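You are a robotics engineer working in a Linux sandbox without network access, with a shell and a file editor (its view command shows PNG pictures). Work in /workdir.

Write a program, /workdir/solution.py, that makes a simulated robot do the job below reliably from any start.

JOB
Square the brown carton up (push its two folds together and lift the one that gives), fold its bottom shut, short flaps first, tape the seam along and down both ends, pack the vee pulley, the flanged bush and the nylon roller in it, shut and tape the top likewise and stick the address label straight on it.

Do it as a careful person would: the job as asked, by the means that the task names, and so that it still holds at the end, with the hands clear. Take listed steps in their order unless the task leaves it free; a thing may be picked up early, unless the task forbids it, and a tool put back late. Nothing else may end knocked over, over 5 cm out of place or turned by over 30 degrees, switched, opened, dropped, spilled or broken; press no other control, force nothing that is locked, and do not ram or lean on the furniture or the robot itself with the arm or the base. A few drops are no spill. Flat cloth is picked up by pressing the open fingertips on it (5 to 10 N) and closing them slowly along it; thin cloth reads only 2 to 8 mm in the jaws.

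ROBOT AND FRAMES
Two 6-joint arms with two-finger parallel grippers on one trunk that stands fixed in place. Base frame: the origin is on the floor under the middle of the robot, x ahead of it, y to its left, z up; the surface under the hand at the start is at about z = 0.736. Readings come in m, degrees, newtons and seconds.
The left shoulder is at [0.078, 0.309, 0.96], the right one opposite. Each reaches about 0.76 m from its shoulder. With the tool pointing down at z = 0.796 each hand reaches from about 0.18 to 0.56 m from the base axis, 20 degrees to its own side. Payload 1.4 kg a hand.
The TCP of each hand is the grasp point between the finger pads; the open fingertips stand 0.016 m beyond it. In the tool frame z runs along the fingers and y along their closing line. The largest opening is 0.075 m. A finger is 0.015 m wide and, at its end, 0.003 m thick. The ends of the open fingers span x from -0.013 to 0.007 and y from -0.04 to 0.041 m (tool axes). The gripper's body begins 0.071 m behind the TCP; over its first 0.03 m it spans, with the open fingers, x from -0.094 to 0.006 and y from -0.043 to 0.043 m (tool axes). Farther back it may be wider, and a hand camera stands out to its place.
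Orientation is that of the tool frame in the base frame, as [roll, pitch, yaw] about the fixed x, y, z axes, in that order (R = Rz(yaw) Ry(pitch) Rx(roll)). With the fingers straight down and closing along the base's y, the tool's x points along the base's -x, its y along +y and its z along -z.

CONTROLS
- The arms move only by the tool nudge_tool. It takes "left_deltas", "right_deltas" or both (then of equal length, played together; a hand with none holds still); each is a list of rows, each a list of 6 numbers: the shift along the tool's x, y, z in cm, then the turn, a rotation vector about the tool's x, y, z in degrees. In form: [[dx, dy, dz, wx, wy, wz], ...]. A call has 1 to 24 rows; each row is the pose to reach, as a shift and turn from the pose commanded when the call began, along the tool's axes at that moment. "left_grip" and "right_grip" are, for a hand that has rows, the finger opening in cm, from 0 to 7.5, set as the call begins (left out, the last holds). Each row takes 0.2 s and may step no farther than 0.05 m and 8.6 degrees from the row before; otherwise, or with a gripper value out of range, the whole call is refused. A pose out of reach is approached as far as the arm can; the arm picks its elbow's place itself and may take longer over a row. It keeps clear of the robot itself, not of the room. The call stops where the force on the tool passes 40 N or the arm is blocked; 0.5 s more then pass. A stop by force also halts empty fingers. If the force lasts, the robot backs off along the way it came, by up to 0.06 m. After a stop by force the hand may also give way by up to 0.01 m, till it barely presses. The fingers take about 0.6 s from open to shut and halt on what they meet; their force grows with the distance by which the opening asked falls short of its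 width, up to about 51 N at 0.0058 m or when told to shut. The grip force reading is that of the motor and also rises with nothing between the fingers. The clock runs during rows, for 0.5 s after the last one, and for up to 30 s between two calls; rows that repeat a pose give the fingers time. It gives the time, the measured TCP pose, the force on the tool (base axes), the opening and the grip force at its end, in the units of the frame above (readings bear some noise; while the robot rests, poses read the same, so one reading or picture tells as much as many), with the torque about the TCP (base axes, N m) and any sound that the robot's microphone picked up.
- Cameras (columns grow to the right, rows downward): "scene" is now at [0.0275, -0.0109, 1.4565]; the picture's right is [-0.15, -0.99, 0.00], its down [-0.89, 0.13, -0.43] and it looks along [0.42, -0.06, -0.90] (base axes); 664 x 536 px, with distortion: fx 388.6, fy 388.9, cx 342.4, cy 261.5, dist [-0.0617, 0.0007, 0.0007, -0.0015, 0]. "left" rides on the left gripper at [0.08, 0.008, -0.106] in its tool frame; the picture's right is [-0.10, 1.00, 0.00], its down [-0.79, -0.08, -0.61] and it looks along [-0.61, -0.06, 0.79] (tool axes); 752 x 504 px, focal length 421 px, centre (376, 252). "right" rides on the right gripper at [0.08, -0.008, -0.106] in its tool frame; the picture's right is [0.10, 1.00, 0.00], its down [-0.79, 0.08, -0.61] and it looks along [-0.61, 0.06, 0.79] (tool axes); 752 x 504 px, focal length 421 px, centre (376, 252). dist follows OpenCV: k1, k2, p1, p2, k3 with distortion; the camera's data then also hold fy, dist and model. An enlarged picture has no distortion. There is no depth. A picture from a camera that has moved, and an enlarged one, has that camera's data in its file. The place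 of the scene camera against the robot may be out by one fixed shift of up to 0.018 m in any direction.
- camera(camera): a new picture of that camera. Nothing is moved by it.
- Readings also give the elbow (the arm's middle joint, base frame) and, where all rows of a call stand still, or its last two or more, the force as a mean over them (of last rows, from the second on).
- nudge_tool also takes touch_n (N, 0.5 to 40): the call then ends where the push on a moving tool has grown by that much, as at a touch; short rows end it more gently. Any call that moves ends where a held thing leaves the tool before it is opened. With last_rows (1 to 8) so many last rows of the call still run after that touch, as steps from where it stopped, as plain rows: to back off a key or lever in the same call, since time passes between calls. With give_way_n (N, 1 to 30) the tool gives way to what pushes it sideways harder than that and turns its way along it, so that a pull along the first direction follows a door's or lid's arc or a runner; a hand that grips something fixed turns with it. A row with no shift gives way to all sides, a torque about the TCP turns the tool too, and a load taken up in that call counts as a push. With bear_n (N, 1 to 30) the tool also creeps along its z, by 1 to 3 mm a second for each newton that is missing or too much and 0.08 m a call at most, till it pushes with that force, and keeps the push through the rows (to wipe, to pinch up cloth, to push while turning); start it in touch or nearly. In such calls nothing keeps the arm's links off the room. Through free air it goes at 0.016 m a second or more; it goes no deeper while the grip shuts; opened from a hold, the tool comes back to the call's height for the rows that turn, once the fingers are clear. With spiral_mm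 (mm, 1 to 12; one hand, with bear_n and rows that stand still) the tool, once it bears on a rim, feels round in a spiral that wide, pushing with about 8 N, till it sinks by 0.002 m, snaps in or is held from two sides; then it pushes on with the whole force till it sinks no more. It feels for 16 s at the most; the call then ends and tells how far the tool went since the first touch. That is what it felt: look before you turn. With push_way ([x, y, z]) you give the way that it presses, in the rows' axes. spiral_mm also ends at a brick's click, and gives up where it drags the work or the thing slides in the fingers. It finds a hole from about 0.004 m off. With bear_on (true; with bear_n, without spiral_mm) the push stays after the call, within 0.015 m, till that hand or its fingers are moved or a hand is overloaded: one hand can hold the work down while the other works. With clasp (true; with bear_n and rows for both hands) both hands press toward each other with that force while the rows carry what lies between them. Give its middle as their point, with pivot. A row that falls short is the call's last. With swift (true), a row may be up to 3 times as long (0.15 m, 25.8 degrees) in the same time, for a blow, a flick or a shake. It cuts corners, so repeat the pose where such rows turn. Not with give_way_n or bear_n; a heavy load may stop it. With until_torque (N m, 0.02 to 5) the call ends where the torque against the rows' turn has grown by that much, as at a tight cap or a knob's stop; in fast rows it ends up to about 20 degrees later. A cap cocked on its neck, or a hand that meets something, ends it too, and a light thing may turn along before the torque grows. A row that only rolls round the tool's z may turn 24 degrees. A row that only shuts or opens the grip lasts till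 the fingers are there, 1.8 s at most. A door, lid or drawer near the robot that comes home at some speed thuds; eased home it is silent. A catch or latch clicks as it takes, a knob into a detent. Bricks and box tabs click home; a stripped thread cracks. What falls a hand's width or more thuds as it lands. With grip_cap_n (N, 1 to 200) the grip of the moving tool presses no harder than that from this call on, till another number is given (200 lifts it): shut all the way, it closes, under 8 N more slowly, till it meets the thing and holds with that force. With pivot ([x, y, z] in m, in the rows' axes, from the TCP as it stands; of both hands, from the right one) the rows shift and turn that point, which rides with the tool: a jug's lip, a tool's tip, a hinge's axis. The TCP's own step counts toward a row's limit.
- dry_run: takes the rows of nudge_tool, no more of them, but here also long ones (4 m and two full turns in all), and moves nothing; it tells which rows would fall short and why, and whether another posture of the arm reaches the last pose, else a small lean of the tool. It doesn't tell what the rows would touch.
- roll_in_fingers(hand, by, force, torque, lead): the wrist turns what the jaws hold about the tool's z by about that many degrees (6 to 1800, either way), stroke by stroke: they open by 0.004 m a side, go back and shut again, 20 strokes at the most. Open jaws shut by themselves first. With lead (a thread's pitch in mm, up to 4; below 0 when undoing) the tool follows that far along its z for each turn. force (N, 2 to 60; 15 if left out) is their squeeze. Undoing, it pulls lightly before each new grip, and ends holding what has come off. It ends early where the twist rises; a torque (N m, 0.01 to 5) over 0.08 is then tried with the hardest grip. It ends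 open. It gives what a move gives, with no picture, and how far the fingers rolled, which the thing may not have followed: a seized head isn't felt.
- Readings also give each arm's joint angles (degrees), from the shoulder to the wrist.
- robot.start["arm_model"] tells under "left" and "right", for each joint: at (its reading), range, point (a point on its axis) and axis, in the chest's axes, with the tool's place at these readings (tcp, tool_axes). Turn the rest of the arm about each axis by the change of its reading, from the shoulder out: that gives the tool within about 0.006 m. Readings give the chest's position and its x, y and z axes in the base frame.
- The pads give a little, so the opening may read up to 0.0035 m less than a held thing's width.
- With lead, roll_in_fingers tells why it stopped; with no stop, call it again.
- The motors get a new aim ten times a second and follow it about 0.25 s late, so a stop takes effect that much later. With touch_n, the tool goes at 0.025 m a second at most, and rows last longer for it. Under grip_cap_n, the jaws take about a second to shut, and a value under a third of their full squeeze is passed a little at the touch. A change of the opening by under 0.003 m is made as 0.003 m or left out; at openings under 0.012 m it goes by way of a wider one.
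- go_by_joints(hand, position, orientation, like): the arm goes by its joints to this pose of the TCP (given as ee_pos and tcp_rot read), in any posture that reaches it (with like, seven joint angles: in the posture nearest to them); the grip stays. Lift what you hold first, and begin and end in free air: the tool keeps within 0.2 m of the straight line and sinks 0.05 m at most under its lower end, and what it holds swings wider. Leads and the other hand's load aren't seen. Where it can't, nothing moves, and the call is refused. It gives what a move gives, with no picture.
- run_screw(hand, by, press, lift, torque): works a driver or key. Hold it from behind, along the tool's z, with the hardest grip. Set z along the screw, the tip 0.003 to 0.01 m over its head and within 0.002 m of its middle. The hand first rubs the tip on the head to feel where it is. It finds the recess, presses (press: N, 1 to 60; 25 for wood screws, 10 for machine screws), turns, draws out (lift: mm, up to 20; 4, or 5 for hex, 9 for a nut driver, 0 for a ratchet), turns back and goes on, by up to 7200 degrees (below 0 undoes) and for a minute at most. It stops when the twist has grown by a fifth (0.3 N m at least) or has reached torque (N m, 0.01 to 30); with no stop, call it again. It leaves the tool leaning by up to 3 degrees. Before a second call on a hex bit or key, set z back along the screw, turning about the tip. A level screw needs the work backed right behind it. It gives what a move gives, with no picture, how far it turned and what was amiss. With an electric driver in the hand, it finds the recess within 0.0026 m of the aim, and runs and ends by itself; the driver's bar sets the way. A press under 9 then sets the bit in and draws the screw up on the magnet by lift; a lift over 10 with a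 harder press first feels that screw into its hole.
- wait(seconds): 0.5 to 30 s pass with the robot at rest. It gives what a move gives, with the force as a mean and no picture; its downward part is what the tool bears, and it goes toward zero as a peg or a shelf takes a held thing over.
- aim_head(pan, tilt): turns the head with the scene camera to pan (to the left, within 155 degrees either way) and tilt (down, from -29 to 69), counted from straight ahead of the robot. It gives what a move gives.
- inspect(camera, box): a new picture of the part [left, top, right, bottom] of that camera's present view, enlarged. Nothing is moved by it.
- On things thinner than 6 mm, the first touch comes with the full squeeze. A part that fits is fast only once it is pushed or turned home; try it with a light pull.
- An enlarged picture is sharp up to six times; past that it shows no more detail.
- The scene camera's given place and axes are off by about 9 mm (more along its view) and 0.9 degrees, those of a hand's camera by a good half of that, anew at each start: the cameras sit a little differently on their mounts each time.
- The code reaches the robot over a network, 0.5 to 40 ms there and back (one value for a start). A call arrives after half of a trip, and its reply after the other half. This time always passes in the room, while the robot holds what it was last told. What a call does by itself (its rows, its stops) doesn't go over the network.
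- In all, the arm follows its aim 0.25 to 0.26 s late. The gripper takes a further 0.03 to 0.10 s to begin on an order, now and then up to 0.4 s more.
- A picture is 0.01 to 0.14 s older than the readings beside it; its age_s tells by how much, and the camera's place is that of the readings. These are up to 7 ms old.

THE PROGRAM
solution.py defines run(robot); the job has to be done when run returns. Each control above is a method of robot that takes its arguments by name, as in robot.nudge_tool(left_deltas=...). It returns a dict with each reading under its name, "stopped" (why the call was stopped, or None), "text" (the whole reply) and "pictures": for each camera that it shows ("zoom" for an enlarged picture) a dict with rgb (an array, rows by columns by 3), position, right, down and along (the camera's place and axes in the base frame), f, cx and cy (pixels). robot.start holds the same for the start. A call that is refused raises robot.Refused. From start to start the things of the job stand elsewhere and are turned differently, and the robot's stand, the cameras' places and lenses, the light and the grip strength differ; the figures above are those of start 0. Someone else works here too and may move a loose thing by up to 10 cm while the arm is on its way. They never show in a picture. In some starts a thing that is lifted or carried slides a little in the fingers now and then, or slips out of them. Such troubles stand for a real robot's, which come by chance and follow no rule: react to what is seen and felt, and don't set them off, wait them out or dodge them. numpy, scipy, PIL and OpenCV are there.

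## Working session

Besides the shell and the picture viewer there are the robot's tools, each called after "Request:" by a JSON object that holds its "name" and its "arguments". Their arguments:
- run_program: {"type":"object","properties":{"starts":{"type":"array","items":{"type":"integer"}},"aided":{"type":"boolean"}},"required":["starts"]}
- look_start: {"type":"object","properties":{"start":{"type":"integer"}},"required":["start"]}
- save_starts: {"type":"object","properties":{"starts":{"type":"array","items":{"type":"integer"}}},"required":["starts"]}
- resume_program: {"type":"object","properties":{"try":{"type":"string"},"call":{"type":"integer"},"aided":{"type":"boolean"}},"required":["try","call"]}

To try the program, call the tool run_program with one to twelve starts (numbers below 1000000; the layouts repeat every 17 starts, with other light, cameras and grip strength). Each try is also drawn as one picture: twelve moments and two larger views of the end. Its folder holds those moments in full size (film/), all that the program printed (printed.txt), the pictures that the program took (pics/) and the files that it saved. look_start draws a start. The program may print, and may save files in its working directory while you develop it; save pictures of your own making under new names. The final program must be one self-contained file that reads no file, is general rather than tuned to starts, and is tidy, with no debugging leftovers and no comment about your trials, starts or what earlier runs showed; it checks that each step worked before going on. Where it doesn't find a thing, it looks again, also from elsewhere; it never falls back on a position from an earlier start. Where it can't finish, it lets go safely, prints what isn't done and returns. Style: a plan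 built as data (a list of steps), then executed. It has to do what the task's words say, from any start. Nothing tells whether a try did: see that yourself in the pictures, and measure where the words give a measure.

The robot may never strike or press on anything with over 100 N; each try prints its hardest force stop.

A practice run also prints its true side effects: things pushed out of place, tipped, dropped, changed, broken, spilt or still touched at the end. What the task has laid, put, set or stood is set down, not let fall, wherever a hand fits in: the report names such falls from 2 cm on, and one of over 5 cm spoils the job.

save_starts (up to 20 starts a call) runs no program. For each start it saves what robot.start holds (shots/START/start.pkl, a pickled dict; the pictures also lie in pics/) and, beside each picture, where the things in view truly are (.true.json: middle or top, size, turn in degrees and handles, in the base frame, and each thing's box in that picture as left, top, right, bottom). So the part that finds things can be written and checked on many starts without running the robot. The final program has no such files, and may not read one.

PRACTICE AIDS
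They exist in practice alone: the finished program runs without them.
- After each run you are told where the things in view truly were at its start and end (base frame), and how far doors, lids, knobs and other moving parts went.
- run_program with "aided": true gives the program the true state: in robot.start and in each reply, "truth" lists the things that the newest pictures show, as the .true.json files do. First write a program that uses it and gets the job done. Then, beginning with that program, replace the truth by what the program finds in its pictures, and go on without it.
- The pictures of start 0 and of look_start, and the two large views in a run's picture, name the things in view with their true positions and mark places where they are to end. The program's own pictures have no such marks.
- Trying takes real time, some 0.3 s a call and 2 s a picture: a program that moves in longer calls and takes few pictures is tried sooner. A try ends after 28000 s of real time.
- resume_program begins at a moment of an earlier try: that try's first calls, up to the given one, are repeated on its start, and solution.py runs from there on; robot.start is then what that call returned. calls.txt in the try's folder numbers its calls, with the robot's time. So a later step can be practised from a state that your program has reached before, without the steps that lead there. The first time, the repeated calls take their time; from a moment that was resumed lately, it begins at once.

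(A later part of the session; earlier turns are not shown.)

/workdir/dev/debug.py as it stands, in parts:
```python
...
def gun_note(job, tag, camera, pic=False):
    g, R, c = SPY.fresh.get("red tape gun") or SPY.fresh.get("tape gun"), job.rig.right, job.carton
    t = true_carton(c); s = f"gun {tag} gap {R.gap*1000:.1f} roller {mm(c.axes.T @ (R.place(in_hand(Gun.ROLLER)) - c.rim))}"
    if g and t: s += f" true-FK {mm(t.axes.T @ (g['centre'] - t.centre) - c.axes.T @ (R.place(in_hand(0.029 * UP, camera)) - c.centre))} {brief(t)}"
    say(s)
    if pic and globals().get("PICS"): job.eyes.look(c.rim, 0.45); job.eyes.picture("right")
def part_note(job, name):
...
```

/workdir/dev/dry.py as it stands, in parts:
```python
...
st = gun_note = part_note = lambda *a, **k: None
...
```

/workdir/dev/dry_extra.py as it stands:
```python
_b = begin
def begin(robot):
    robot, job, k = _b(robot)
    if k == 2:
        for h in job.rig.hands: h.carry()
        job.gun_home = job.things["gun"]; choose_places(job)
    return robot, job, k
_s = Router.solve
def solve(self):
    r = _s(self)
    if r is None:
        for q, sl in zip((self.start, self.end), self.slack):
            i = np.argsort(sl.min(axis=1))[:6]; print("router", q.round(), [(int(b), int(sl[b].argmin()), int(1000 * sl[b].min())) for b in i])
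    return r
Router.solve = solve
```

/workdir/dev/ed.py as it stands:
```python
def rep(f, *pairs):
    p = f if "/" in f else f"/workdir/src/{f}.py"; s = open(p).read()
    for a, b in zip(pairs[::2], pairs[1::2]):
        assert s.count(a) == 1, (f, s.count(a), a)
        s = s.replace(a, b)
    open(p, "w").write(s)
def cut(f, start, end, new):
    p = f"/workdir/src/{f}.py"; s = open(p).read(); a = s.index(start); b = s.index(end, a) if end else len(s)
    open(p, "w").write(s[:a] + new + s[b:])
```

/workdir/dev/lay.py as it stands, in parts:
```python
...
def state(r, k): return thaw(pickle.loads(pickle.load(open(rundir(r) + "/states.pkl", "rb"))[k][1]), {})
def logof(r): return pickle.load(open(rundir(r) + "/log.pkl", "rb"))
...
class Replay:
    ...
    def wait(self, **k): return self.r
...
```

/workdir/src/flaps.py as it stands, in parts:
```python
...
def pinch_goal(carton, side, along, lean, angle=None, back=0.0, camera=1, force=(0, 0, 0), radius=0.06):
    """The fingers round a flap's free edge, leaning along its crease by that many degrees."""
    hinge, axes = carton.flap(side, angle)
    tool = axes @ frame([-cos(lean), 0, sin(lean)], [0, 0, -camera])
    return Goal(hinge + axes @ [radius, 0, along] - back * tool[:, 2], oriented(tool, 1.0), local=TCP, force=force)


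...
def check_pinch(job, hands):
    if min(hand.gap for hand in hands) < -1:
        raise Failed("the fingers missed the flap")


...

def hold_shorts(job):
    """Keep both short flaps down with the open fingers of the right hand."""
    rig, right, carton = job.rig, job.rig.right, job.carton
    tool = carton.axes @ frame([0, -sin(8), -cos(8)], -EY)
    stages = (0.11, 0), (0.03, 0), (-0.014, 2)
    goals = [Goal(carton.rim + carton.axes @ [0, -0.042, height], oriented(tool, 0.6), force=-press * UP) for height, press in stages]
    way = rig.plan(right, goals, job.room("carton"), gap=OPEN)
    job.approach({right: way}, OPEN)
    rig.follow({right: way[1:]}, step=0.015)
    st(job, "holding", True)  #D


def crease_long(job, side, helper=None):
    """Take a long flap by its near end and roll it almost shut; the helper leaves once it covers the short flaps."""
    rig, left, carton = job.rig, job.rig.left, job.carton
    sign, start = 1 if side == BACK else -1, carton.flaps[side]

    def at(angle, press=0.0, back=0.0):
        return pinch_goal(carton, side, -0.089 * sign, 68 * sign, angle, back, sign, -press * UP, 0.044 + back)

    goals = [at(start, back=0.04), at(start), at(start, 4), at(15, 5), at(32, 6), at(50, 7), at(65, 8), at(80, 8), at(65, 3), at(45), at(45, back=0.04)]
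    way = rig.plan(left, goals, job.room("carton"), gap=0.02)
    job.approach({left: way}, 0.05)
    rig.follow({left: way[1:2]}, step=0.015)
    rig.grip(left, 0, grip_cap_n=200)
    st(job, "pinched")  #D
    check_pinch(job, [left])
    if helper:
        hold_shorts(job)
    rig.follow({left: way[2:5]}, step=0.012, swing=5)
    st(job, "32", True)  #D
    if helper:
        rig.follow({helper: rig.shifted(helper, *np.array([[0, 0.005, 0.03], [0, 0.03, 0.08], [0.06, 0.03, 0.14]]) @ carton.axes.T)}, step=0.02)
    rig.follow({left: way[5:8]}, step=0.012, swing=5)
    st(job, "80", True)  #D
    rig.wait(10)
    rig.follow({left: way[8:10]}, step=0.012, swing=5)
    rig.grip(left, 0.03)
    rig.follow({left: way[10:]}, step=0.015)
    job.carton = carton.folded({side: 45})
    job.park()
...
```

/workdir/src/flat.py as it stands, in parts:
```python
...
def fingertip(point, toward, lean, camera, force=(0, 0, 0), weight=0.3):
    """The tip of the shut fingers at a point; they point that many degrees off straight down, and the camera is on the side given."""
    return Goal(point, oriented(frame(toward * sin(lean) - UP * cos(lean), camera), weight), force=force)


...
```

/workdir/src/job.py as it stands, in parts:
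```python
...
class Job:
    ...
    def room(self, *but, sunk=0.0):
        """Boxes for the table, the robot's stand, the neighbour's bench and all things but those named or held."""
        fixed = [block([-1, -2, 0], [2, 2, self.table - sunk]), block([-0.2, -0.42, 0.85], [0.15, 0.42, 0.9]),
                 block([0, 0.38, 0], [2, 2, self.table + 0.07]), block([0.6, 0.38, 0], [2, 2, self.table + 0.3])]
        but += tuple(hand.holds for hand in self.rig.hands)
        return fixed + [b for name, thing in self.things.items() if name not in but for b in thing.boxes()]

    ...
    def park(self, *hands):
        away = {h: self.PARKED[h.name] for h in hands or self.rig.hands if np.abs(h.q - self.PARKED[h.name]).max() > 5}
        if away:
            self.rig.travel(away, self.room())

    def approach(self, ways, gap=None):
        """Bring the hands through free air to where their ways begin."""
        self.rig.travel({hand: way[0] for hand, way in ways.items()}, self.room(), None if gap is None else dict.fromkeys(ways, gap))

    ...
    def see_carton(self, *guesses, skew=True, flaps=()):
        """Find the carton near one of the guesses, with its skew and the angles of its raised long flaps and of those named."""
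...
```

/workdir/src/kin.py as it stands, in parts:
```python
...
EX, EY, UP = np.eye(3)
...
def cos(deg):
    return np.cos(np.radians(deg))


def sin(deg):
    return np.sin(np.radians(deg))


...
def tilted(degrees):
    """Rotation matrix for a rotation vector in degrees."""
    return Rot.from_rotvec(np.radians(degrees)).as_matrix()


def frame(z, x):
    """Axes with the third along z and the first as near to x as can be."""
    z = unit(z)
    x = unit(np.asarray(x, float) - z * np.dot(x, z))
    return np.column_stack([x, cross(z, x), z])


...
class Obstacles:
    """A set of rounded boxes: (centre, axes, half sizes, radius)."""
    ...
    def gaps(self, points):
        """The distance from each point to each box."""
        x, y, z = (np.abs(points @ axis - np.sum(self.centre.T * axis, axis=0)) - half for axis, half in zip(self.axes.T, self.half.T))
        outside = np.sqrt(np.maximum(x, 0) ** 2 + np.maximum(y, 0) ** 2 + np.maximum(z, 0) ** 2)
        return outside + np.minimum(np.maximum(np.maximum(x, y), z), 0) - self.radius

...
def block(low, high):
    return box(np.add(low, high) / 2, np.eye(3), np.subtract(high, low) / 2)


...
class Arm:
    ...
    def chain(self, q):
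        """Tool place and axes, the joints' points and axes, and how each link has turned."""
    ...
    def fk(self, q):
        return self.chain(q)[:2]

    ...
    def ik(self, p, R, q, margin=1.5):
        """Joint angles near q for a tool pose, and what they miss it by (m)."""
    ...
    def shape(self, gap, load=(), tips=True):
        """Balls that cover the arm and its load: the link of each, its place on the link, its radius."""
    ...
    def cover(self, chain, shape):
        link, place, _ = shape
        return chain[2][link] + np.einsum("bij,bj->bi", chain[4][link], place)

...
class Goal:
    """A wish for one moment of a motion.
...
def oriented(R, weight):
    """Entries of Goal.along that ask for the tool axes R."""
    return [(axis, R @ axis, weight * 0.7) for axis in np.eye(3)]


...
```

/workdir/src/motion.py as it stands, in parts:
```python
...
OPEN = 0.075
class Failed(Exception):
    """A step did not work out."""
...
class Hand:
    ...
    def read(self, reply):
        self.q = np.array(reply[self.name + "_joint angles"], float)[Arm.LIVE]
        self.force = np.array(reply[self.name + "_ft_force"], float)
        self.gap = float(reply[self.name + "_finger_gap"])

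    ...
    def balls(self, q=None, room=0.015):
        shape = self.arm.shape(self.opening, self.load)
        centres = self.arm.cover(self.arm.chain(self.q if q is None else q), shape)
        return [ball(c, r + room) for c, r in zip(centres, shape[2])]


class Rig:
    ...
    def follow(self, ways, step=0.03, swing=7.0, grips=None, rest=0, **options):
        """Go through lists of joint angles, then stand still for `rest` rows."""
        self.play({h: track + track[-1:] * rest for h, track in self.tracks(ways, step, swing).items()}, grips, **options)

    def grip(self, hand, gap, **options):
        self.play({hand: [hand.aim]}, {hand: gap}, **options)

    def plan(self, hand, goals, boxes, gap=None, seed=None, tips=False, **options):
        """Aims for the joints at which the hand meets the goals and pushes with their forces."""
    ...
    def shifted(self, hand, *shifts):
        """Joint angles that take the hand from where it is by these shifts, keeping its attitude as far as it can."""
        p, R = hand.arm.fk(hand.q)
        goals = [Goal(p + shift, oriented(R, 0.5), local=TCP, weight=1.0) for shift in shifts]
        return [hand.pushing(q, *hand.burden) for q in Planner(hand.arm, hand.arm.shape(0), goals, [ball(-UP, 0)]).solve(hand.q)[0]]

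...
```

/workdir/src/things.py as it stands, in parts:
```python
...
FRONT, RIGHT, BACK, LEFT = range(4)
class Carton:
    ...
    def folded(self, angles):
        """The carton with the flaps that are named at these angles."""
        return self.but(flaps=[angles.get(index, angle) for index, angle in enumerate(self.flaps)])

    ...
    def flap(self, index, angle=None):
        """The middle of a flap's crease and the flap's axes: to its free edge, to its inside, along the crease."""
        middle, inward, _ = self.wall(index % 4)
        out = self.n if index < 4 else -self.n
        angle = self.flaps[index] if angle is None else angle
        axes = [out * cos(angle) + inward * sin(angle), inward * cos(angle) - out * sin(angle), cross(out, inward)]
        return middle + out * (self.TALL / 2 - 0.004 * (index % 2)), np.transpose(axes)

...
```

View /workdir/my/a.png

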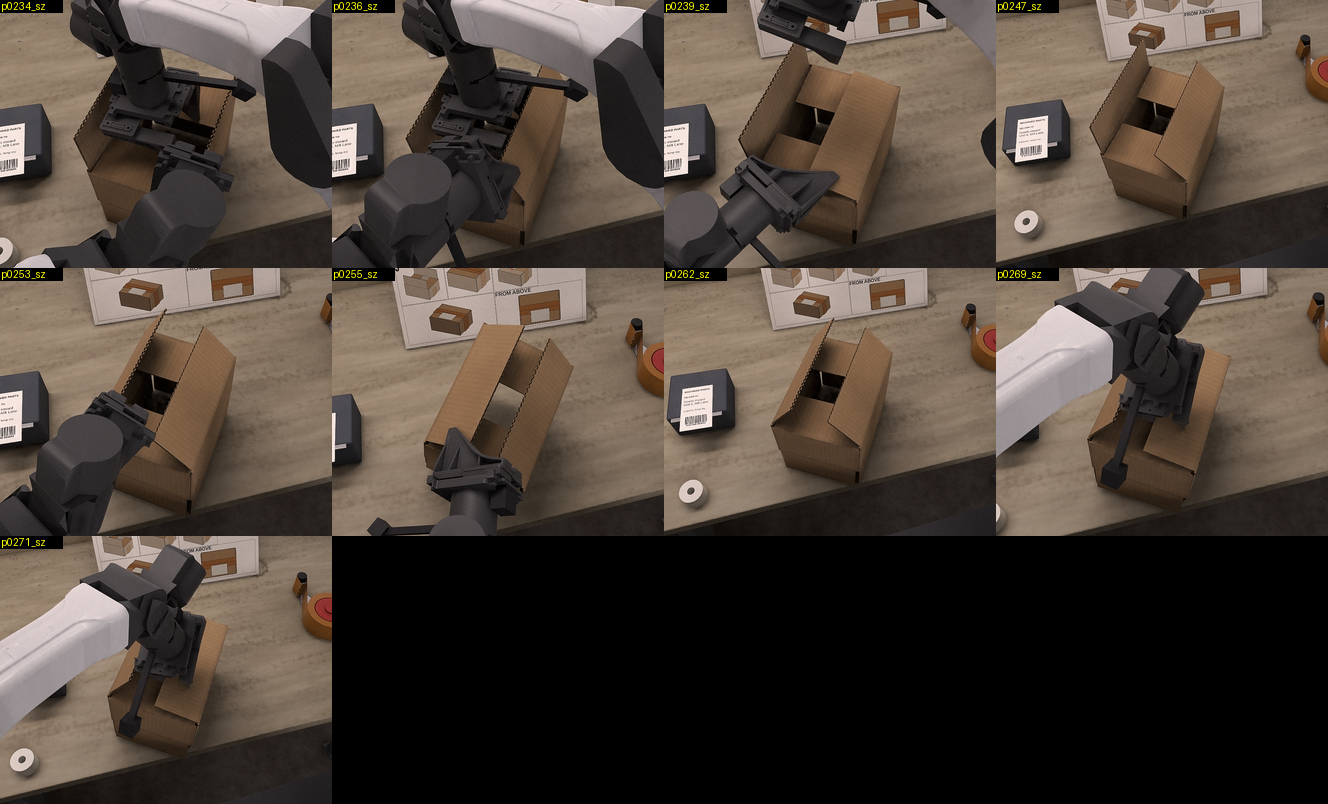

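```bash
cd /workdir
python3 - <<'E'
exec(open('/workdir/dev/ed.py').read())
cut('flaps','def hold_shorts',None,'''def hold_shorts(job):
    """Keep both short flaps down with the open fingers of the right hand. Gives the hand's way out."""
    rig, right, carton = job.rig, job.rig.right, job.carton
    tool = carton.axes @ frame([0, -sin(8), -cos(8)], -EY)
    stages = (0.11, 0), (0.03, 0), (-0.014, 2)
    goals = [Goal(carton.rim + carton.axes @ [0, -0.042, height], oriented(tool, 0.6), force=-press * UP) for height, press in stages]
    way = rig.plan(right, goals, job.room("carton"), gap=OPEN)
    job.approach({right: way}, OPEN)
    rig.follow({right: way[1:]}, step=0.015)
    st(job, "holding", True)  #D
    return rig.shifted(right, *np.array([[0, 0.005, 0.03], [0, 0.03, 0.08], [0.06, 0.03, 0.14]]) @ carton.axes.T)


def closing_arc(carton, side, along):
    """Places and forces for a fingertip that comes down on a half shut long flap and presses it flat."""
    def at(angle):
        hinge, axes = carton.flap(side, angle)
        return hinge + axes @ [0.053, -0.003, 0] + along * carton.u

    start = carton.flaps[side]
    return [(at(start) + 0.05 * UP, 0 * UP)] + [(at(start + share * (90 - start)), -10 * share * UP) for share in (0, 0.4, 0.7, 1)]


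def hold_front(job, clear_of=()):
    """Press the front long flap flat with the right hand. Gives the hand's way out."""
    rig, right, carton = job.rig, job.rig.right, job.carton
    goals = [fingertip(point, carton.w, 35, -carton.w, force) for point, force in closing_arc(carton, FRONT, 0.075)]
    way = rig.plan(right, goals, job.room("carton") + list(clear_of), gap=0)
    job.approach({right: way}, 0)
    rig.follow({right: way[1:]}, step=0.012)
    st(job, "front down", True)  #D
    return way[-2::-1]


def crease_long(job, side):
    """Take a long flap by its near end and roll it almost shut, while the right hand keeps down what is in its way."""
    rig, (left, right), carton = job.rig, job.rig.hands, job.carton
    sign, start = 1 if side == BACK else -1, carton.flaps[side]

    def at(angle, press=0.0, back=0.0):
        return pinch_goal(carton, side, -0.091 * sign, 72 * sign, angle, back, sign, -press * UP, 0.044 + back)

    goals = [at(start, back=0.04), at(start), at(start, 4), at(15, 5), at(32, 6), at(50, 7), at(65, 8), at(80, 8), at(65, 3), at(45), at(45, back=0.04)]
    way = rig.plan(left, goals, job.room("carton"), gap=0.02)
    job.approach({left: way}, 0.05)
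    rig.follow({left: way[1:2]}, step=0.015)
    rig.grip(left, 0, grip_cap_n=200)
    st(job, "pinched")  #D
    check_pinch(job, [left])
    out = hold_shorts(job) if side == FRONT else hold_front(job)
    rig.follow({left: way[2:5]}, step=0.012, swing=5)
    st(job, "32", True)  #D
    if side == FRONT:
        rig.follow({right: out}, step=0.02)
    rig.follow({left: way[5:8]}, step=0.012, swing=5)
    st(job, "80", True)  #D
    rig.wait(10)
    rig.follow({left: way[8:10]}, step=0.012, swing=5)
    if side == BACK:
        rig.follow({right: out}, step=0.015)
    rig.grip(left, 0.03)
    rig.follow({left: way[10:]}, step=0.015)
    job.carton = carton.folded({side: 45})
    job.park()
    if job.see_carton().flaps[side] < 35:
        raise Failed("the long flap does not stay bent")


def fold_longs(job):
    crease_long(job, FRONT)
    crease_long(job, BACK)


def hold_longs(job):
    """Press the long flaps shut one after the other, and leave the left hand's fingers astride the seam."""
    rig, (left, right), carton = job.rig, job.rig.hands, job.carton
    arc = closing_arc(carton, BACK, -0.045)
    goals = [fingertip(point - 0.022 * carton.w, carton.u, 24, -carton.u, force, 0.6) for point, force in arc + [(arc[-1][0], -19 * UP)]]
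    way = rig.plan(left, goals, job.room("carton"), gap=0.04)
    hold_front(job, [b for q in way[:2] for b in left.balls(q, 0.025)])
    job.approach({left: way}, 0.04)
    rig.follow({left: way[1:-1]}, step=0.012)
    st(job, "both down", True)  #D
    rig.follow({left: way[-1:], right: rig.shifted(right, 0.005 * UP, 0.05 * (UP - carton.w + carton.u))}, step=0.012)
    job.carton = carton.folded(dict.fromkeys(range(4), 90))
    job.park(right)
    st(job, "shut", True)  #D
''')
E
python3 dev/dry.py 54_1:2 54_2:2 54_3:2 | cut -c1-1500; python3 dev/build.py 59:8 PICS=1 UNTIL=10
```

```text
54_1:2 sim 864 cpu 8 places [ 0.43  -0.22   0.755] [ 0.432 -0.085  0.872] az=-41 nz=0 th=90 [0 0 0 0] | #2 | #3 | #4 | plan right in stand_up: miss 0 depth -37 off 19 | #5 | plan left in pinch_shorts: miss 0 depth -118 off 17 | #6 | #7 | ARMS CLOSE 20 ['let_go', 'fold_shorts', 'run'] | #8 | plan right in hold_shorts: miss 0 depth -107 off 22 | #9 | plan left in hold_aside: miss 0 depth -8 off 16 | #10 | plan left in tip_over: miss 0 depth -21 off 25 | plan right in tip_over: miss 0 depth -37 off 18 | #11 | #12 | plan left in pack: miss 3 depth 3 off 0 | #13 | #14 | #15 | ARMS CLOSE 22 ['let_go', 'fold_shorts', 'run'] | #16 | plan left in crease_long: miss 0 depth -6 off 13 | #17 | #18 | #19 | #20
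54_2:2 sim 850 cpu 7 places [ 0.45  -0.17   0.749] [ 0.438 -0.078  0.865] az=-40 nz=0 th=90 [0 0 0 0] | #2 | #3 | #4 | plan right in stand_up: miss 0 depth -51 off 17 | #5 | plan left in pinch_shorts: miss 0 depth -114 off 18 | #6 | #7 | ARMS CLOSE 20 ['let_go', 'fold_shorts', 'run'] | #8 | plan right in hold_shorts: miss 0 depth -97 off 19 | #9 | plan left in hold_aside: miss 0 depth -8 off 15 | #10 | plan left in tip_over: miss 0 depth -26 off 24 | plan right in tip_over: miss 0 depth -46 off 18 | #11 | #12 | plan left in pack: miss 3 depth 3 off 0 | #13 | #14 | #15 | ARMS CLOSE 23 ['let_go', 'fold_shorts', 'run'] | #16 | plan left in crease_long: miss 0 depth -6 off 13 | #17 | #18 | plan left in take_label: miss 3 depth -2 off 34 | #19 | #20
router [21. 58. 94. -0. 41. 36.] [(0, 0, 5), (1, 0, 8), (23, 28, 9), (2, 0, 11), (6, 0, 15), (3, 0, 15)]
router [-25. -10. 100.  60.  90.   0.] [(39, 1, 137), (28, 1, 191), (40, 1, 197), (0, 1, 223), (1, 1, 224), (29, 1, 226)]
54_3:2 sim 837 cpu 9 places [ 0.43  -0.22   0.741] [ 0.411 -0.104  0.857] az=-44 nz=0 th=90 [0 0 0 0] | #2 | #3 | #4 | plan right in stand_up: miss 0 depth -31 off 12 | #5 | plan left in pinch_shorts: miss 0 depth -113 off 16 | #6 | plan right in take_gun: miss 0 depth -28 off 14 | #7 | ARMS CLOSE 21 ['let_go', 'fold_shorts', 'run'] | #8 | plan right in hold_shorts: miss 0 depth -111 off 15 | #9 | plan left in hold_aside: miss 0 depth -8 off 14 | #10 | plan left in tip_over: miss 0 depth -8 off 24 | plan right in tip_over: miss 0 depth -9 off 25 | #11 | #12 | plan left in pack: miss 3 depth 3 off 0 | #13 | #14 | #15 | ARMS CLOSE 23 ['let_go', 'fold_shorts', 'run'] | #16 | plan left in crease_long: miss 0 depth -6 off 18 | #17 | #18 | #19 | plan right in lay_gun: miss 0 depth -28 off 14 | #20
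resume 059_start1 call 227
```

Request:
{"name": "resume_program", "arguments": {"try": "059_start1", "call": 227, "aided": true}}

```text
start 1: the program ran to its end; ended at 619 s after 107 calls; force stops 0; side effects: none; picture: runs/060_start1/film.png
truly, at the start (base frame, m): brown carton middle [0.49, -0.159, 0.75], turned -65.0 degrees; vee pulley middle [0.414, 0.057, 0.762], turned 175.0 degrees; brown carton inside top [0.452, -0.177, 0.827], turned -65.0 degrees; flanged bush middle [0.535, 0.022, 0.763], turned -169.0 degrees; nylon roller middle [0.341, -0.032, 0.764], turned 177.0 degrees; address label middle [0.506, 0.164, 0.823], turned -95.0 degrees; brown carton left bottom flap middle [0.403, -0.167, 0.756], turned to 0.0 degrees (shut 90.0, open 0.0); brown carton front bottom flap middle [0.412, -0.196, 0.75], turned to 0.0 degrees (shut 90.0, open 0.0); label feeder middle [0.539, 0.161, 0.786], turned -95.0 degrees; brown carton left wall middle [0.477, -0.132, 0.756], turned to 2.0 degrees (shut 90.0, open 0.0); brown carton back bottom flap middle [0.476, -0.331, 0.759], turned to 0.0 degrees (shut 90.0, open 0.0); brown carton left top flap middle [0.552, -0.097, 0.756], turned to 0.0 degrees (shut 90.0, open 0.0); brown carton front top flap middle [0.568, -0.122, 0.75], turned to 0.0 degrees (shut 90.0, open 0.0); brown carton back wall middle [0.554, -0.295, 0.759], turned to 178.0 degrees (shut 90.0, open 0.0); brown carton back top flap middle [0.632, -0.258, 0.759], turned to 0.0 degrees (shut 90.0, open 0.0)
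truly, at the end (base frame, m): brown carton middle [0.368, -0.163, 0.872], turned -35.0 degrees; vee pulley middle [0.352, 0.296, 0.762], turned -150.0 degrees; brown carton inside top [0.412, -0.1, 0.914], turned -35.0 degrees; flanged bush middle [0.45, 0.297, 0.763], turned -138.0 degrees; nylon roller middle [0.352, 0.197, 0.764], turned -153.0 degrees; address label middle [0.506, 0.164, 0.823], turned -95.0 degrees; top nut middle [0.449, 0.536, 0.755], turned 88.0 degrees; die spring middle [0.553, 0.493, 0.773], turned -92.0 degrees; red tape gun middle [0.482, -0.57, 0.777], turned 37.0 degrees; strip guide middle [0.428, 0.692, 0.754], turned -86.0 degrees; backing plate middle [0.546, 0.614, 0.758], turned -95.0 degrees; headed punch middle [0.644, 0.556, 0.786], turned -92.0 degrees; label feeder middle [0.539, 0.161, 0.786], turned -95.0 degrees; brown carton front bottom flap middle [0.39, -0.132, 0.92], turned to 90.4 degrees (shut 90.0, open 0.0); headed punch middle [0.646, 0.606, 0.786], turned -92.0 degrees
truly, parts that move: brown carton left bottom flap turns from 90 (shut) to 0 (open) degrees: 0 at the start, -1.3 to 157.5 on the way, 95.5 at the end; brown carton front bottom flap turns from 90 (shut) to 0 (open) degrees: 0 at the start, -2.6 to 90.6 on the way, 90.4 at the end; brown carton left wall turns from 90 (shut) to 0 (open) degrees: 2 at the start, 2 to 92.4 on the way, 87.5 at the end; brown carton back bottom flap turns from 90 (shut) to 0 (open) degrees: 0 at the start, -4.3 to 90.4 on the way, 90.4 at the end; brown carton left top flap turns from 90 (shut) to 0 (open) degrees: 0 at the start, -0.9 to 0 on the way, -0.9 at the end; brown carton front top flap turns from 90 (shut) to 0 (open) degrees: 0 at the start, -1.4 to 1.6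 on the way, 1.5 at the end; brown carton back wall turns from 90 (shut) to 0 (open) degrees: 178 at the start, 87.6 to 178 on the way, 92.5 at the end; brown carton back top flap turns from 90 (shut) to 0 (open) degrees: 0 at the start, -0.5 to 2.4 on the way, -0.5 at the end
```

```bash
cd /workdir && cut -c1-150 runs/060_start1/say.txt; python3 dev/tile.py 60 4 0.5 275-340
```

```text
227 == 8 fold the bottom's long flaps t=412
230 pinched [ 0.416 -0.096  0.873] az=-35 nz=0 th=90 [-2 95 -4 96] gaps 3 55 lag [0 1 1] [-2  1  0]
230 plan right in hold_shorts: miss 0 depth -110 off 21
233 holding [ 0.416 -0.096  0.873] az=-35 nz=0 th=90 [ -3 100  -4 103] gaps 2 75 lag [0 2 1] [-3  3 -7]
235 32 [ 0.417 -0.096  0.872] az=-36 nz=0 th=91 [ 30 100  -4 103] gaps 3 75 lag [-26  11 -54] [-2  2 -7]
238 80 [ 0.417 -0.098  0.872] az=-35 nz=0 th=90 [79 95 -4 96] gaps 3 75 lag [-23   5 -68] [-2  1 -4]
247 see carton a=0.96 s=0.98 [ 0.419 -0.096  0.871] az=-36 nz=0 th=89 [44 85 -4 85] err [ 3  1 -1] 0.1 th -1 fl [ -1 -10   0 -10]
251 pinched [ 0.415 -0.098  0.872] az=-35 nz=0 th=89 [45 95 -4 96] gaps 3 75 lag [ 0  2 -1] [-1  2 -1]
253 front down [ 0.415 -0.098  0.872] az=-36 nz=0 th=89 [91 95 -4 96] gaps 3 0 lag [ 0  0 -1] [-19 -23 -39]
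255 32 [ 0.416 -0.097  0.872] az=-35 nz=0 th=88 [91 95 31 96] gaps 3 0 lag [-19   6 -43] [-18 -23 -39]
257 80 [ 0.416 -0.097  0.872] az=-35 nz=0 th=88 [91 95 79 96] gaps 3 0 lag [-10   5 -40] [-18 -24 -39]
267 see carton a=0.99 s=0.99 [ 0.418 -0.098  0.871] az=-35 nz=0 th=87 [53 85 45 85] err [ 2  1 -1] -0.2 th -0 fl [  0 -10  -1 -11]
267 == 9 tape the bottom t=508
269 front down [ 0.416 -0.099  0.872] az=-35 nz=0 th=88 [90 95 46 96] gaps 30 0 lag [ 0 -1  4] [-13 -18 -36]
273 both down [ 0.416 -0.099  0.872] az=-35 nz=0 th=88 [90 95 90 96] gaps 40 0 lag [-27   1 -40] [-13 -18 -36]
276 shut [ 0.415 -0.1    0.872] az=-35 nz=0 th=88 [90 95 90 96] gaps 40 0 lag [-51   8 -69] [-2 -1 -3]
279 see carton a=1.00 s=0.68 [ 0.418 -0.099  0.871] az=-35 nz=0 th=87 [90 90 90 90] err [ 3  1 -1] -0.2 th -1 fl [ 0 -5  0 -6]
281 see gun a=0.81 s=0.96 [ 0.492 -0.559  0.748] 36
286 gun taken gap 21.8 roller [ 425 -212 -118] true-FK [-3  0 -5] [ 0.414 -0.101  0.872] az=-35 nz=0 th=88 [90 95 90 96]
289 gun ready gap 21.8 roller [151   0 -35] true-FK [-3  8  4] [ 0.414 -0.101  0.872] az=-35 nz=0 th=88 [90 95 90 96]
292 gun 1 gap 21.8 roller [127   1 -44] true-FK [-4  8  3] [ 0.414 -0.101  0.872] az=-35 nz=0 th=88 [90 95 90 96]
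293 ! nudge_tool stopped=None {'heard': 'rip'}
293 gun 2 gap 21.8 roller [122   1 -38] true-FK [0 6 5] [ 0.414 -0.101  0.872] az=-35 nz=0 th=88 [90 95 90 96]
294 ! nudge_tool stopped=None {'heard': 'rip'}
294 gun 3 gap 21.8 roller [83 -7 12] true-FK [-2  7  4] [ 0.414 -0.101  0.872] az=-35 nz=0 th=88 [90 95 90 96]
295 gun 4 gap 21.8 roller [102  -2  26] true-FK [-5  9  3] [ 0.414 -0.101  0.872] az=-35 nz=0 th=88 [90 95 90 96]
298 gun 5 gap 21.8 roller [89 -3 17] true-FK [-4  7  3] [ 0.414 -0.101  0.872] az=-35 nz=0 th=88 [90 95 90 96]
299 ! nudge_tool stopped=None {'heard': 'rip'}
299 gun 6 gap 21.8 roller [86 -6  8] true-FK [-4  8  5] [ 0.414 -0.101  0.872] az=-35 nz=0 th=88 [90 95 90 96]
300 ! nudge_tool stopped=None {'heard': 'rip'}
300 gun 7 gap 21.8 roller [ 42 -10   8] true-FK [-4  7  5] [ 0.414 -0.101  0.872] az=-35 nz=0 th=88 [90 95 90 96]
301 ! nudge_tool stopped=None {'heard': 'rip'}
301 gun 8 gap 21.8 roller [ 23 -11   9] true-FK [-3  7  5] [ 0.414 -0.101  0.872] az=-35 nz=0 th=88 [90 95 90 96]
307 ! nudge_tool stopped=None {'heard': 'rip, rip'}
307 gun 9 gap 21.8 roller [-12  -6  10] true-FK [-5  7  4] [ 0.413 -0.102  0.872] az=-35 nz=0 th=88 [90 95 90 96]
308 ! nudge_tool stopped=None {'heard': 'rip, rip, rip'}
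308 gun 10 gap 21.8 roller [-61  -2  11] true-FK [-5  5  2] [ 0.413 -0.102  0.872] az=-35 nz=0 th=88 [90 95 90 96]
309 ! nudge_tool stopped=None {'heard': 'rip, rip'}
309 gun 11 gap 21.8 roller [-115   -3   -3] true-FK [-7  6  1] [ 0.413 -0.102  0.872] az=-35 nz=0 th=88 [90 95 90 96]
310 gun 12 gap 21.8 roller [-138   -3   -3] true-FK [-5  7 -1] [ 0.413 -0.102  0.872] az=-35 nz=0 th=88 [90 95 90 96]
313 gun 13 gap 21.8 roller [-132   -5  -26] true-FK [-5  7  0] [ 0.413 -0.102  0.872] az=-35 nz=0 th=88 [90 95 90 96]
314 ! nudge_tool stopped=None {'heard': 'rip'}
314 gun 14 gap 21.8 roller [-113   -8  -24] true-FK [-9  7 -1] [ 0.413 -0.102  0.872] az=-35 nz=0 th=88 [90 95 90 96]
315 ! nudge_tool stopped=None {'heard': 'rip'}
315 gun 15 gap 21.8 roller [-113   -4  -54] true-FK [-8  7 -1] [ 0.413 -0.102  0.872] az=-35 nz=0 th=88 [90 95 90 96]
318 ! nudge_tool stopped=None {'heard': 'snap'}
318 gun 16 gap 21.8 roller [-116    0  -52] true-FK [-9  6  0] [ 0.413 -0.102  0.872] az=-35 nz=0 th=88 [90 95 90 96]
319 gun 17 gap 21.8 roller [-120    8  -41] true-FK [-8  6  0] [ 0.413 -0.102  0.872] az=-35 nz=0 th=88 [90 95 90 96]
320 gun 18 gap 21.8 roller [-139    4  -46] true-FK [-5  5  0] [ 0.413 -0.102  0.872] az=-35 nz=0 th=88 [90 95 90 96]
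323 gun 19 gap 21.8 roller [-153    2   50] true-FK [-4  4  0] [ 0.413 -0.102  0.872] az=-35 nz=0 th=88 [90 95 90 96]
334 see carton a=0.97 s=0.99 [ 0.417 -0.101  0.871] az=-35 nz=0 th=86 [90 90 90 90] err [ 3  1 -1] -0.2 th -1 fl [ 0 -5  0 -6]
334 == 10 turn the carton over t=619
/workdir/runs/060_start1 16 (1504, 1072)
```

View /workdir/my/a.png

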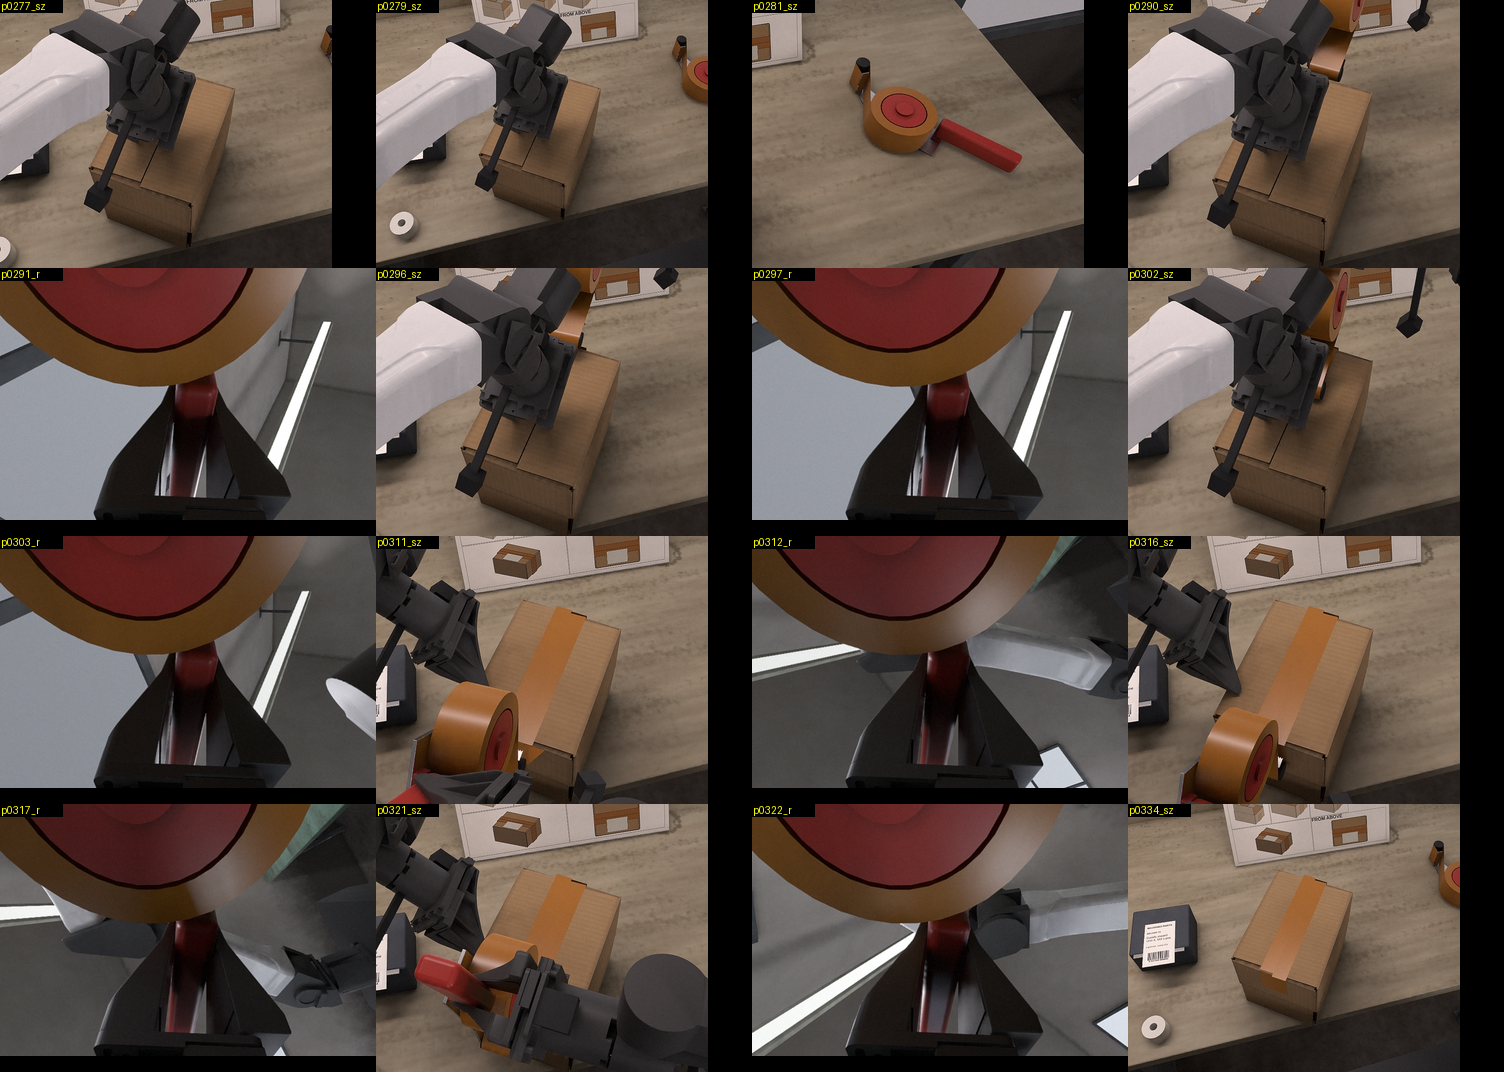

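```bash
cd /workdir && sed -i 's/job.eyes.look(c.rim, 0.45); job.eyes.picture("right")/job.eyes.look(c.rim, 0.45)/' dev/debug.py && python3 dev/build.py 60:10 PICS=1
```

```text
resume 060_start1 call 334
```

Request:
{"name": "resume_program", "arguments": {"try": "060_start1", "call": 334, "aided": true}}

```text
start 1: the program ran to its end; ended at 624 s after 2 calls; force stops 0; side effects: none; picture: runs/061_start1/film.png
truly, at the start (base frame, m): brown carton middle [0.49, -0.159, 0.75], turned -65.0 degrees; vee pulley middle [0.414, 0.057, 0.762], turned 175.0 degrees; brown carton inside top [0.452, -0.177, 0.827], turned -65.0 degrees; flanged bush middle [0.535, 0.022, 0.763], turned -169.0 degrees; nylon roller middle [0.341, -0.032, 0.764], turned 177.0 degrees; address label middle [0.506, 0.164, 0.823], turned -95.0 degrees; brown carton left bottom flap middle [0.403, -0.167, 0.756], turned to 0.0 degrees (shut 90.0, open 0.0); brown carton front bottom flap middle [0.412, -0.196, 0.75], turned to 0.0 degrees (shut 90.0, open 0.0); label feeder middle [0.539, 0.161, 0.786], turned -95.0 degrees; brown carton left wall middle [0.477, -0.132, 0.756], turned to 2.0 degrees (shut 90.0, open 0.0); brown carton back bottom flap middle [0.476, -0.331, 0.759], turned to 0.0 degrees (shut 90.0, open 0.0); brown carton left top flap middle [0.552, -0.097, 0.756], turned to 0.0 degrees (shut 90.0, open 0.0); brown carton front top flap middle [0.568, -0.122, 0.75], turned to 0.0 degrees (shut 90.0, open 0.0); brown carton back wall middle [0.554, -0.295, 0.759], turned to 178.0 degrees (shut 90.0, open 0.0); brown carton back top flap middle [0.632, -0.258, 0.759], turned to 0.0 degrees (shut 90.0, open 0.0)
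truly, at the end (base frame, m): brown carton middle [0.368, -0.163, 0.872], turned -35.0 degrees; vee pulley middle [0.352, 0.296, 0.762], turned -150.0 degrees; brown carton inside top [0.412, -0.1, 0.914], turned -35.0 degrees; flanged bush middle [0.45, 0.297, 0.763], turned -138.0 degrees; nylon roller middle [0.352, 0.197, 0.764], turned -153.0 degrees; address label middle [0.506, 0.164, 0.823], turned -95.0 degrees; brown carton back wall middle [0.461, -0.041, 0.872], turned to 92.5 degrees (shut 90.0, open 0.0); brown carton front top flap middle [0.368, -0.162, 0.786], turned to 1.5 degrees (shut 90.0, open 0.0); brown carton front bottom flap middle [0.39, -0.132, 0.92], turned to 90.4 degrees (shut 90.0, open 0.0); brown carton back bottom flap middle [0.439, -0.072, 0.92], turned to 90.4 degrees (shut 90.0, open 0.0); brown carton left bottom flap middle [0.357, -0.063, 0.913], turned to 95.5 degrees (shut 90.0, open 0.0); brown carton left wall middle [0.327, -0.04, 0.872], turned to 87.5 degrees (shut 90.0, open 0.0); brown carton left top flap middle [0.326, -0.04, 0.79], turned to -0.9 degrees (shut 90.0, open 0.0); brown carton right bottom flap middle [0.472, -0.14, 0.913], turned to 94.8 degrees (shut 90.0, open 0.0); brown carton right wall middle [0.502, -0.163, 0.872], turned to 87.5 degrees (shut 90.0, open 0.0); label feeder middle [0.539, 0.161, 0.786], turned -95.0 degrees
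truly, parts that move: brown carton left bottom flap turns from 90 (shut) to 0 (open) degrees: 0 at the start, 0 to 102.8 on the way, 95.5 at the end; brown carton front bottom flap turns from 90 (shut) to 0 (open) degrees: 0 at the start, -2.6 to 90.6 on the way, 90.4 at the end; brown carton left wall turns from 90 (shut) to 0 (open) degrees: 2 at the start, 2 to 92.4 on the way, 87.5 at the end; brown carton back bottom flap turns from 90 (shut) to 0 (open) degrees: 0 at the start, -4.3 to 90.4 on the way, 90.4 at the end; brown carton left top flap turns from 90 (shut) to 0 (open) degrees: 0 at the start, -0.9 to 0 on the way, -0.9 at the end; brown carton front top flap turns from 90 (shut) to 0 (open) degrees: 0 at the start, -1.4 to 2.9 on the way, 1.5 at the end; brown carton back wall turns from 90 (shut) to 0 (open) degrees: 178 at the start, 87.6 to 178 on the way, 92.5 at the end; brown carton back top flap turns from 90 (shut) to 0 (open) degrees: 0 at the start, -0.5 to 3.4 on the way, -0.4 at the end
Could not turn the carton over: an arm fell short.
```

```bash
cd /workdir && cut -c1-150 runs/061_start1/say.txt | grep -v "'rip"; python3 dev/tile.py 61 4 0.45
```

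```text
334 == 10 turn the carton over t=619
334 plan right in tip_over: miss 0 depth -20 off 16
335 ! nudge_tool stopped=None {'right hand out of reach, approached as far as the arm can': "row 18 (row 18: the arm would meet the robot's body; shor
336 FAILED an arm fell short <- turn_over tip_over approach travel follow playTraceback (most recent call last):
  File "/workdir/dev/tile.py", line 15, in <module>
    w=int(max(i.size[0] for i in ims)*sc);h=int(max(i.size[1] for i in ims)*sc)
          ~~~^^^^^^^^^^^^^^^^^^^^^^^^
ValueError: max() iterable argument is empty
```

```bash
cd /workdir && cat > /tmp/a.py <<'E'
exec(open('/workdir/dev/lay.py').read())
job=state(61,10); R=job.rig.right
for n,name,kw,r in logof(61):
    print(n,name,{k:v for k,v in r.items() if 'reach' in k}, r['right_joint angles'])
    if n==335:
        rows=np.array(kw['right_deltas']); p,M=R.stated.fk(R.aim+R.lead); q=R.aim
        ob=Obstacles(job.room()[1:2]); sh=R.stated.shape(0)
        for i,row in enumerate(rows):
            q,m=R.stated.ik(p+M@row[:3]/100, M@tilted(row[3:]), q)
            c=R.stated.cover(R.stated.chain(q),sh); g=ob.gaps(c)[:,0]-sh[2]; k=np.argsort(g)[:3]
            if i>13: print(i+1,q.round(),[(int(j),c[j].round(3),sh[2][j],int(1000*g[j])) for j in k])
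E
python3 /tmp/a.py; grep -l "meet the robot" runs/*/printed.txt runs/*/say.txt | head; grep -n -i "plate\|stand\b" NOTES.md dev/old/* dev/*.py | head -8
```

```text
335 nudge_tool {'right hand out of reach, approached as far as the arm can': "row 18 (row 18: the arm would meet the robot's body; short by 0.005 m and 1.0 degrees)"} [45.7, -8.5, 0.0, 167.5, -33.3, 137.5, 31.7]
15 [ 25. -21. 167. -26. 130.  32.] [(28, array([ 0.224, -0.2  ,  0.859]), np.float64(0.019), 54), (29, array([ 0.231, -0.21 ,  0.89 ]), np.float64(0.01), 70), (30, array([ 0.239, -0.219,  0.922]), np.float64(0.01), 81)]
16 [ 33. -16. 167. -28. 133.  32.] [(28, array([ 0.21 , -0.184,  0.846]), np.float64(0.019), 40), (29, array([ 0.219, -0.191,  0.877]), np.float64(0.01), 58), (30, array([ 0.228, -0.198,  0.91 ]), np.float64(0.01), 68)]
17 [ 41. -12. 167. -30. 136.  33.] [(28, array([ 0.195, -0.168,  0.836]), np.float64(0.019), 28), (29, array([ 0.205, -0.173,  0.867]), np.float64(0.01), 45), (30, array([ 0.215, -0.179,  0.9  ]), np.float64(0.01), 55)]
18 [ 48.  -8. 167. -32. 139.  34.] [(28, array([ 0.179, -0.154,  0.826]), np.float64(0.019), 18), (29, array([ 0.189, -0.158,  0.858]), np.float64(0.01), 29), (30, array([ 0.2  , -0.161,  0.891]), np.float64(0.01), 39)]
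336 go_by_joints {} [45.7, -8.6, 0.0, 167.5, -33.3, 137.5, 31.6]
runs/061_start1/say.txt
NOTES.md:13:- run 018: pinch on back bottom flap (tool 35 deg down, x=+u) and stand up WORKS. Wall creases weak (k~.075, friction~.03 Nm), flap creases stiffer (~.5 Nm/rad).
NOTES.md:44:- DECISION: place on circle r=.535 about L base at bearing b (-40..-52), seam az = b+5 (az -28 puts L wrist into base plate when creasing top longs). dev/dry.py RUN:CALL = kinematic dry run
dev/old/t1.py:4:table=box([0.6,0,zt-0.5],np.eye(3),[0.4,1,0.5]); plate=box([0,0,0.88],np.eye(3),[0.15,0.42,0.02])
dev/old/t1.py:16:    P=Planner(arm,arm.shape(0,tips=False),goals,[table,plate]); Q,c=P.solve()
dev/dry.py:2:"""dry.py RUN_START:STEP ... : kinematic stand-in from that step on"""
dev/grain.py:59:        score = cv2.matchTemplate(other[row:row + 2 * edge, col:col + 2 * edge], pattern[row - half:row + half, col - half:col + half], cv2.TM_CCOEFF_NORMED)
dev/motion.py:47:        """The aim at which the soft joints stand at q while the tool's point pushes with that force."""
dev/motion.py:121:        """Go through lists of joint angles, then stand still for `rest` rows."""
```

View /workdir/runs/061_start1/film.png

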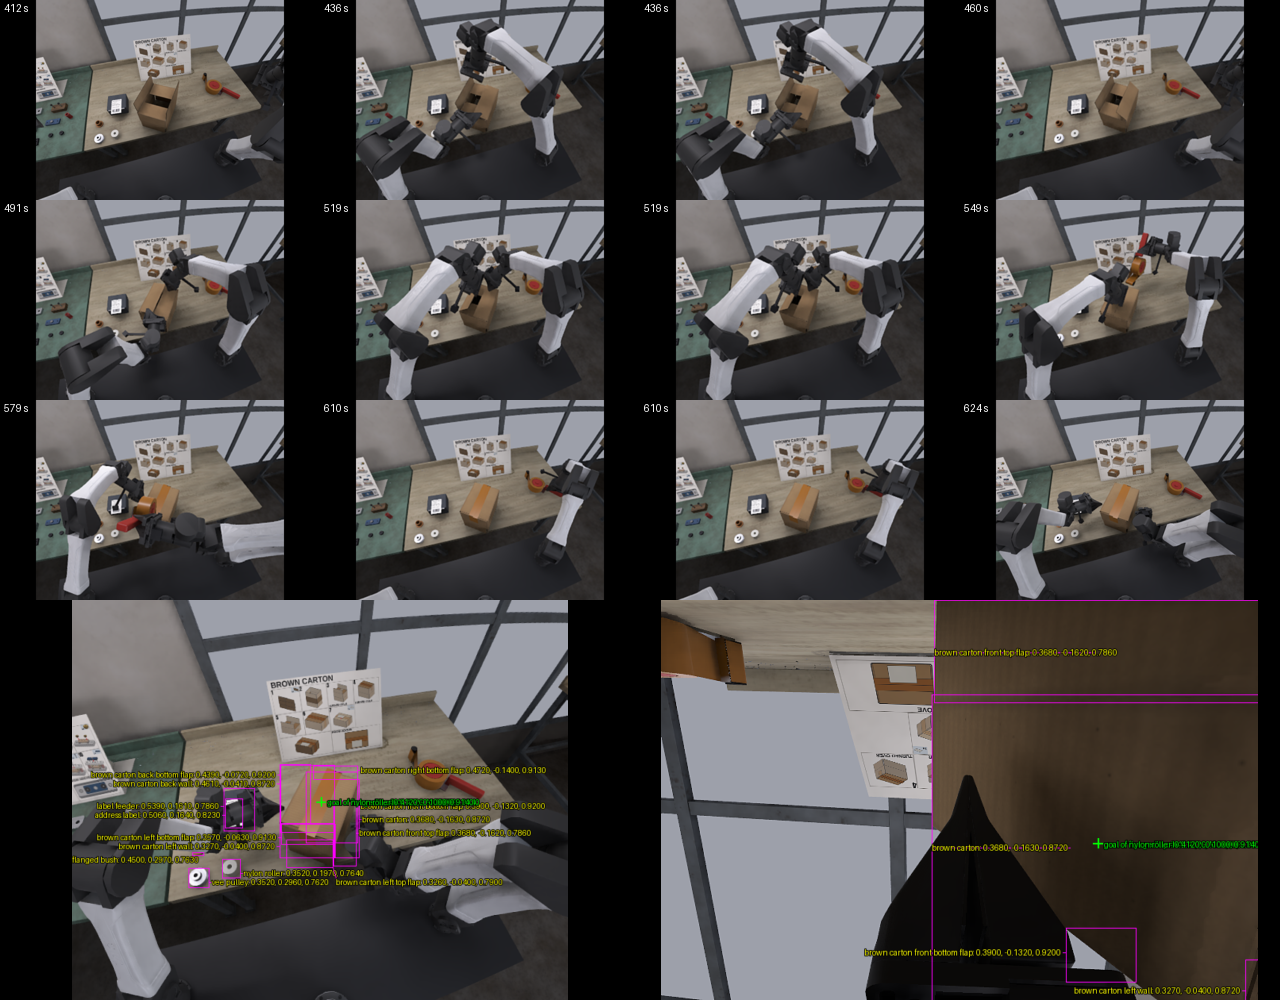

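```bash
cd /workdir && python3 - <<'E'
exec(open('/workdir/dev/ed.py').read())
rep('job','block([-0.2, -0.42, 0.85], [0.15, 0.42, 0.9])','block([-0.2, -0.43, 0], [0.165, 0.43, 0.91])')
E
python3 dev/dry.py 54_1:2 54_2:2 54_3:2 | grep -o "plan [^|]*\|FAILED.*" | grep -v "pinch_shorts\|stand_up\|hold_"; python3 dev/build.py 60:10 PICS=1
```

```text
plan left in tip_over: miss 0 depth -21 off 25 
plan right in tip_over: miss 0 depth -22 off 18 
plan left in pack: miss 3 depth 3 off 0 
plan left in crease_long: miss 0 depth -6 off 17 
plan left in tip_over: miss 0 depth -26 off 24 
plan right in tip_over: miss 0 depth -31 off 18 
plan left in pack: miss 3 depth 3 off 0 
plan left in crease_long: miss 0 depth -6 off 18 
plan left in take_label: miss 3 depth -2 off 34 
plan right in take_gun: miss 0 depth -13 off 14 
plan right in tip_over: miss 0 depth -7 off 25 
plan left in tip_over: miss 0 depth -8 off 24 
plan right in tip_over: miss 0 depth -7 off 32 
plan left in pack: miss 3 depth 3 off 0 
plan left in crease_long: miss 1 depth -6 off 22 
plan right in lay_gun: miss 0 depth -13 off 14 
resume 060_start1 call 334
```

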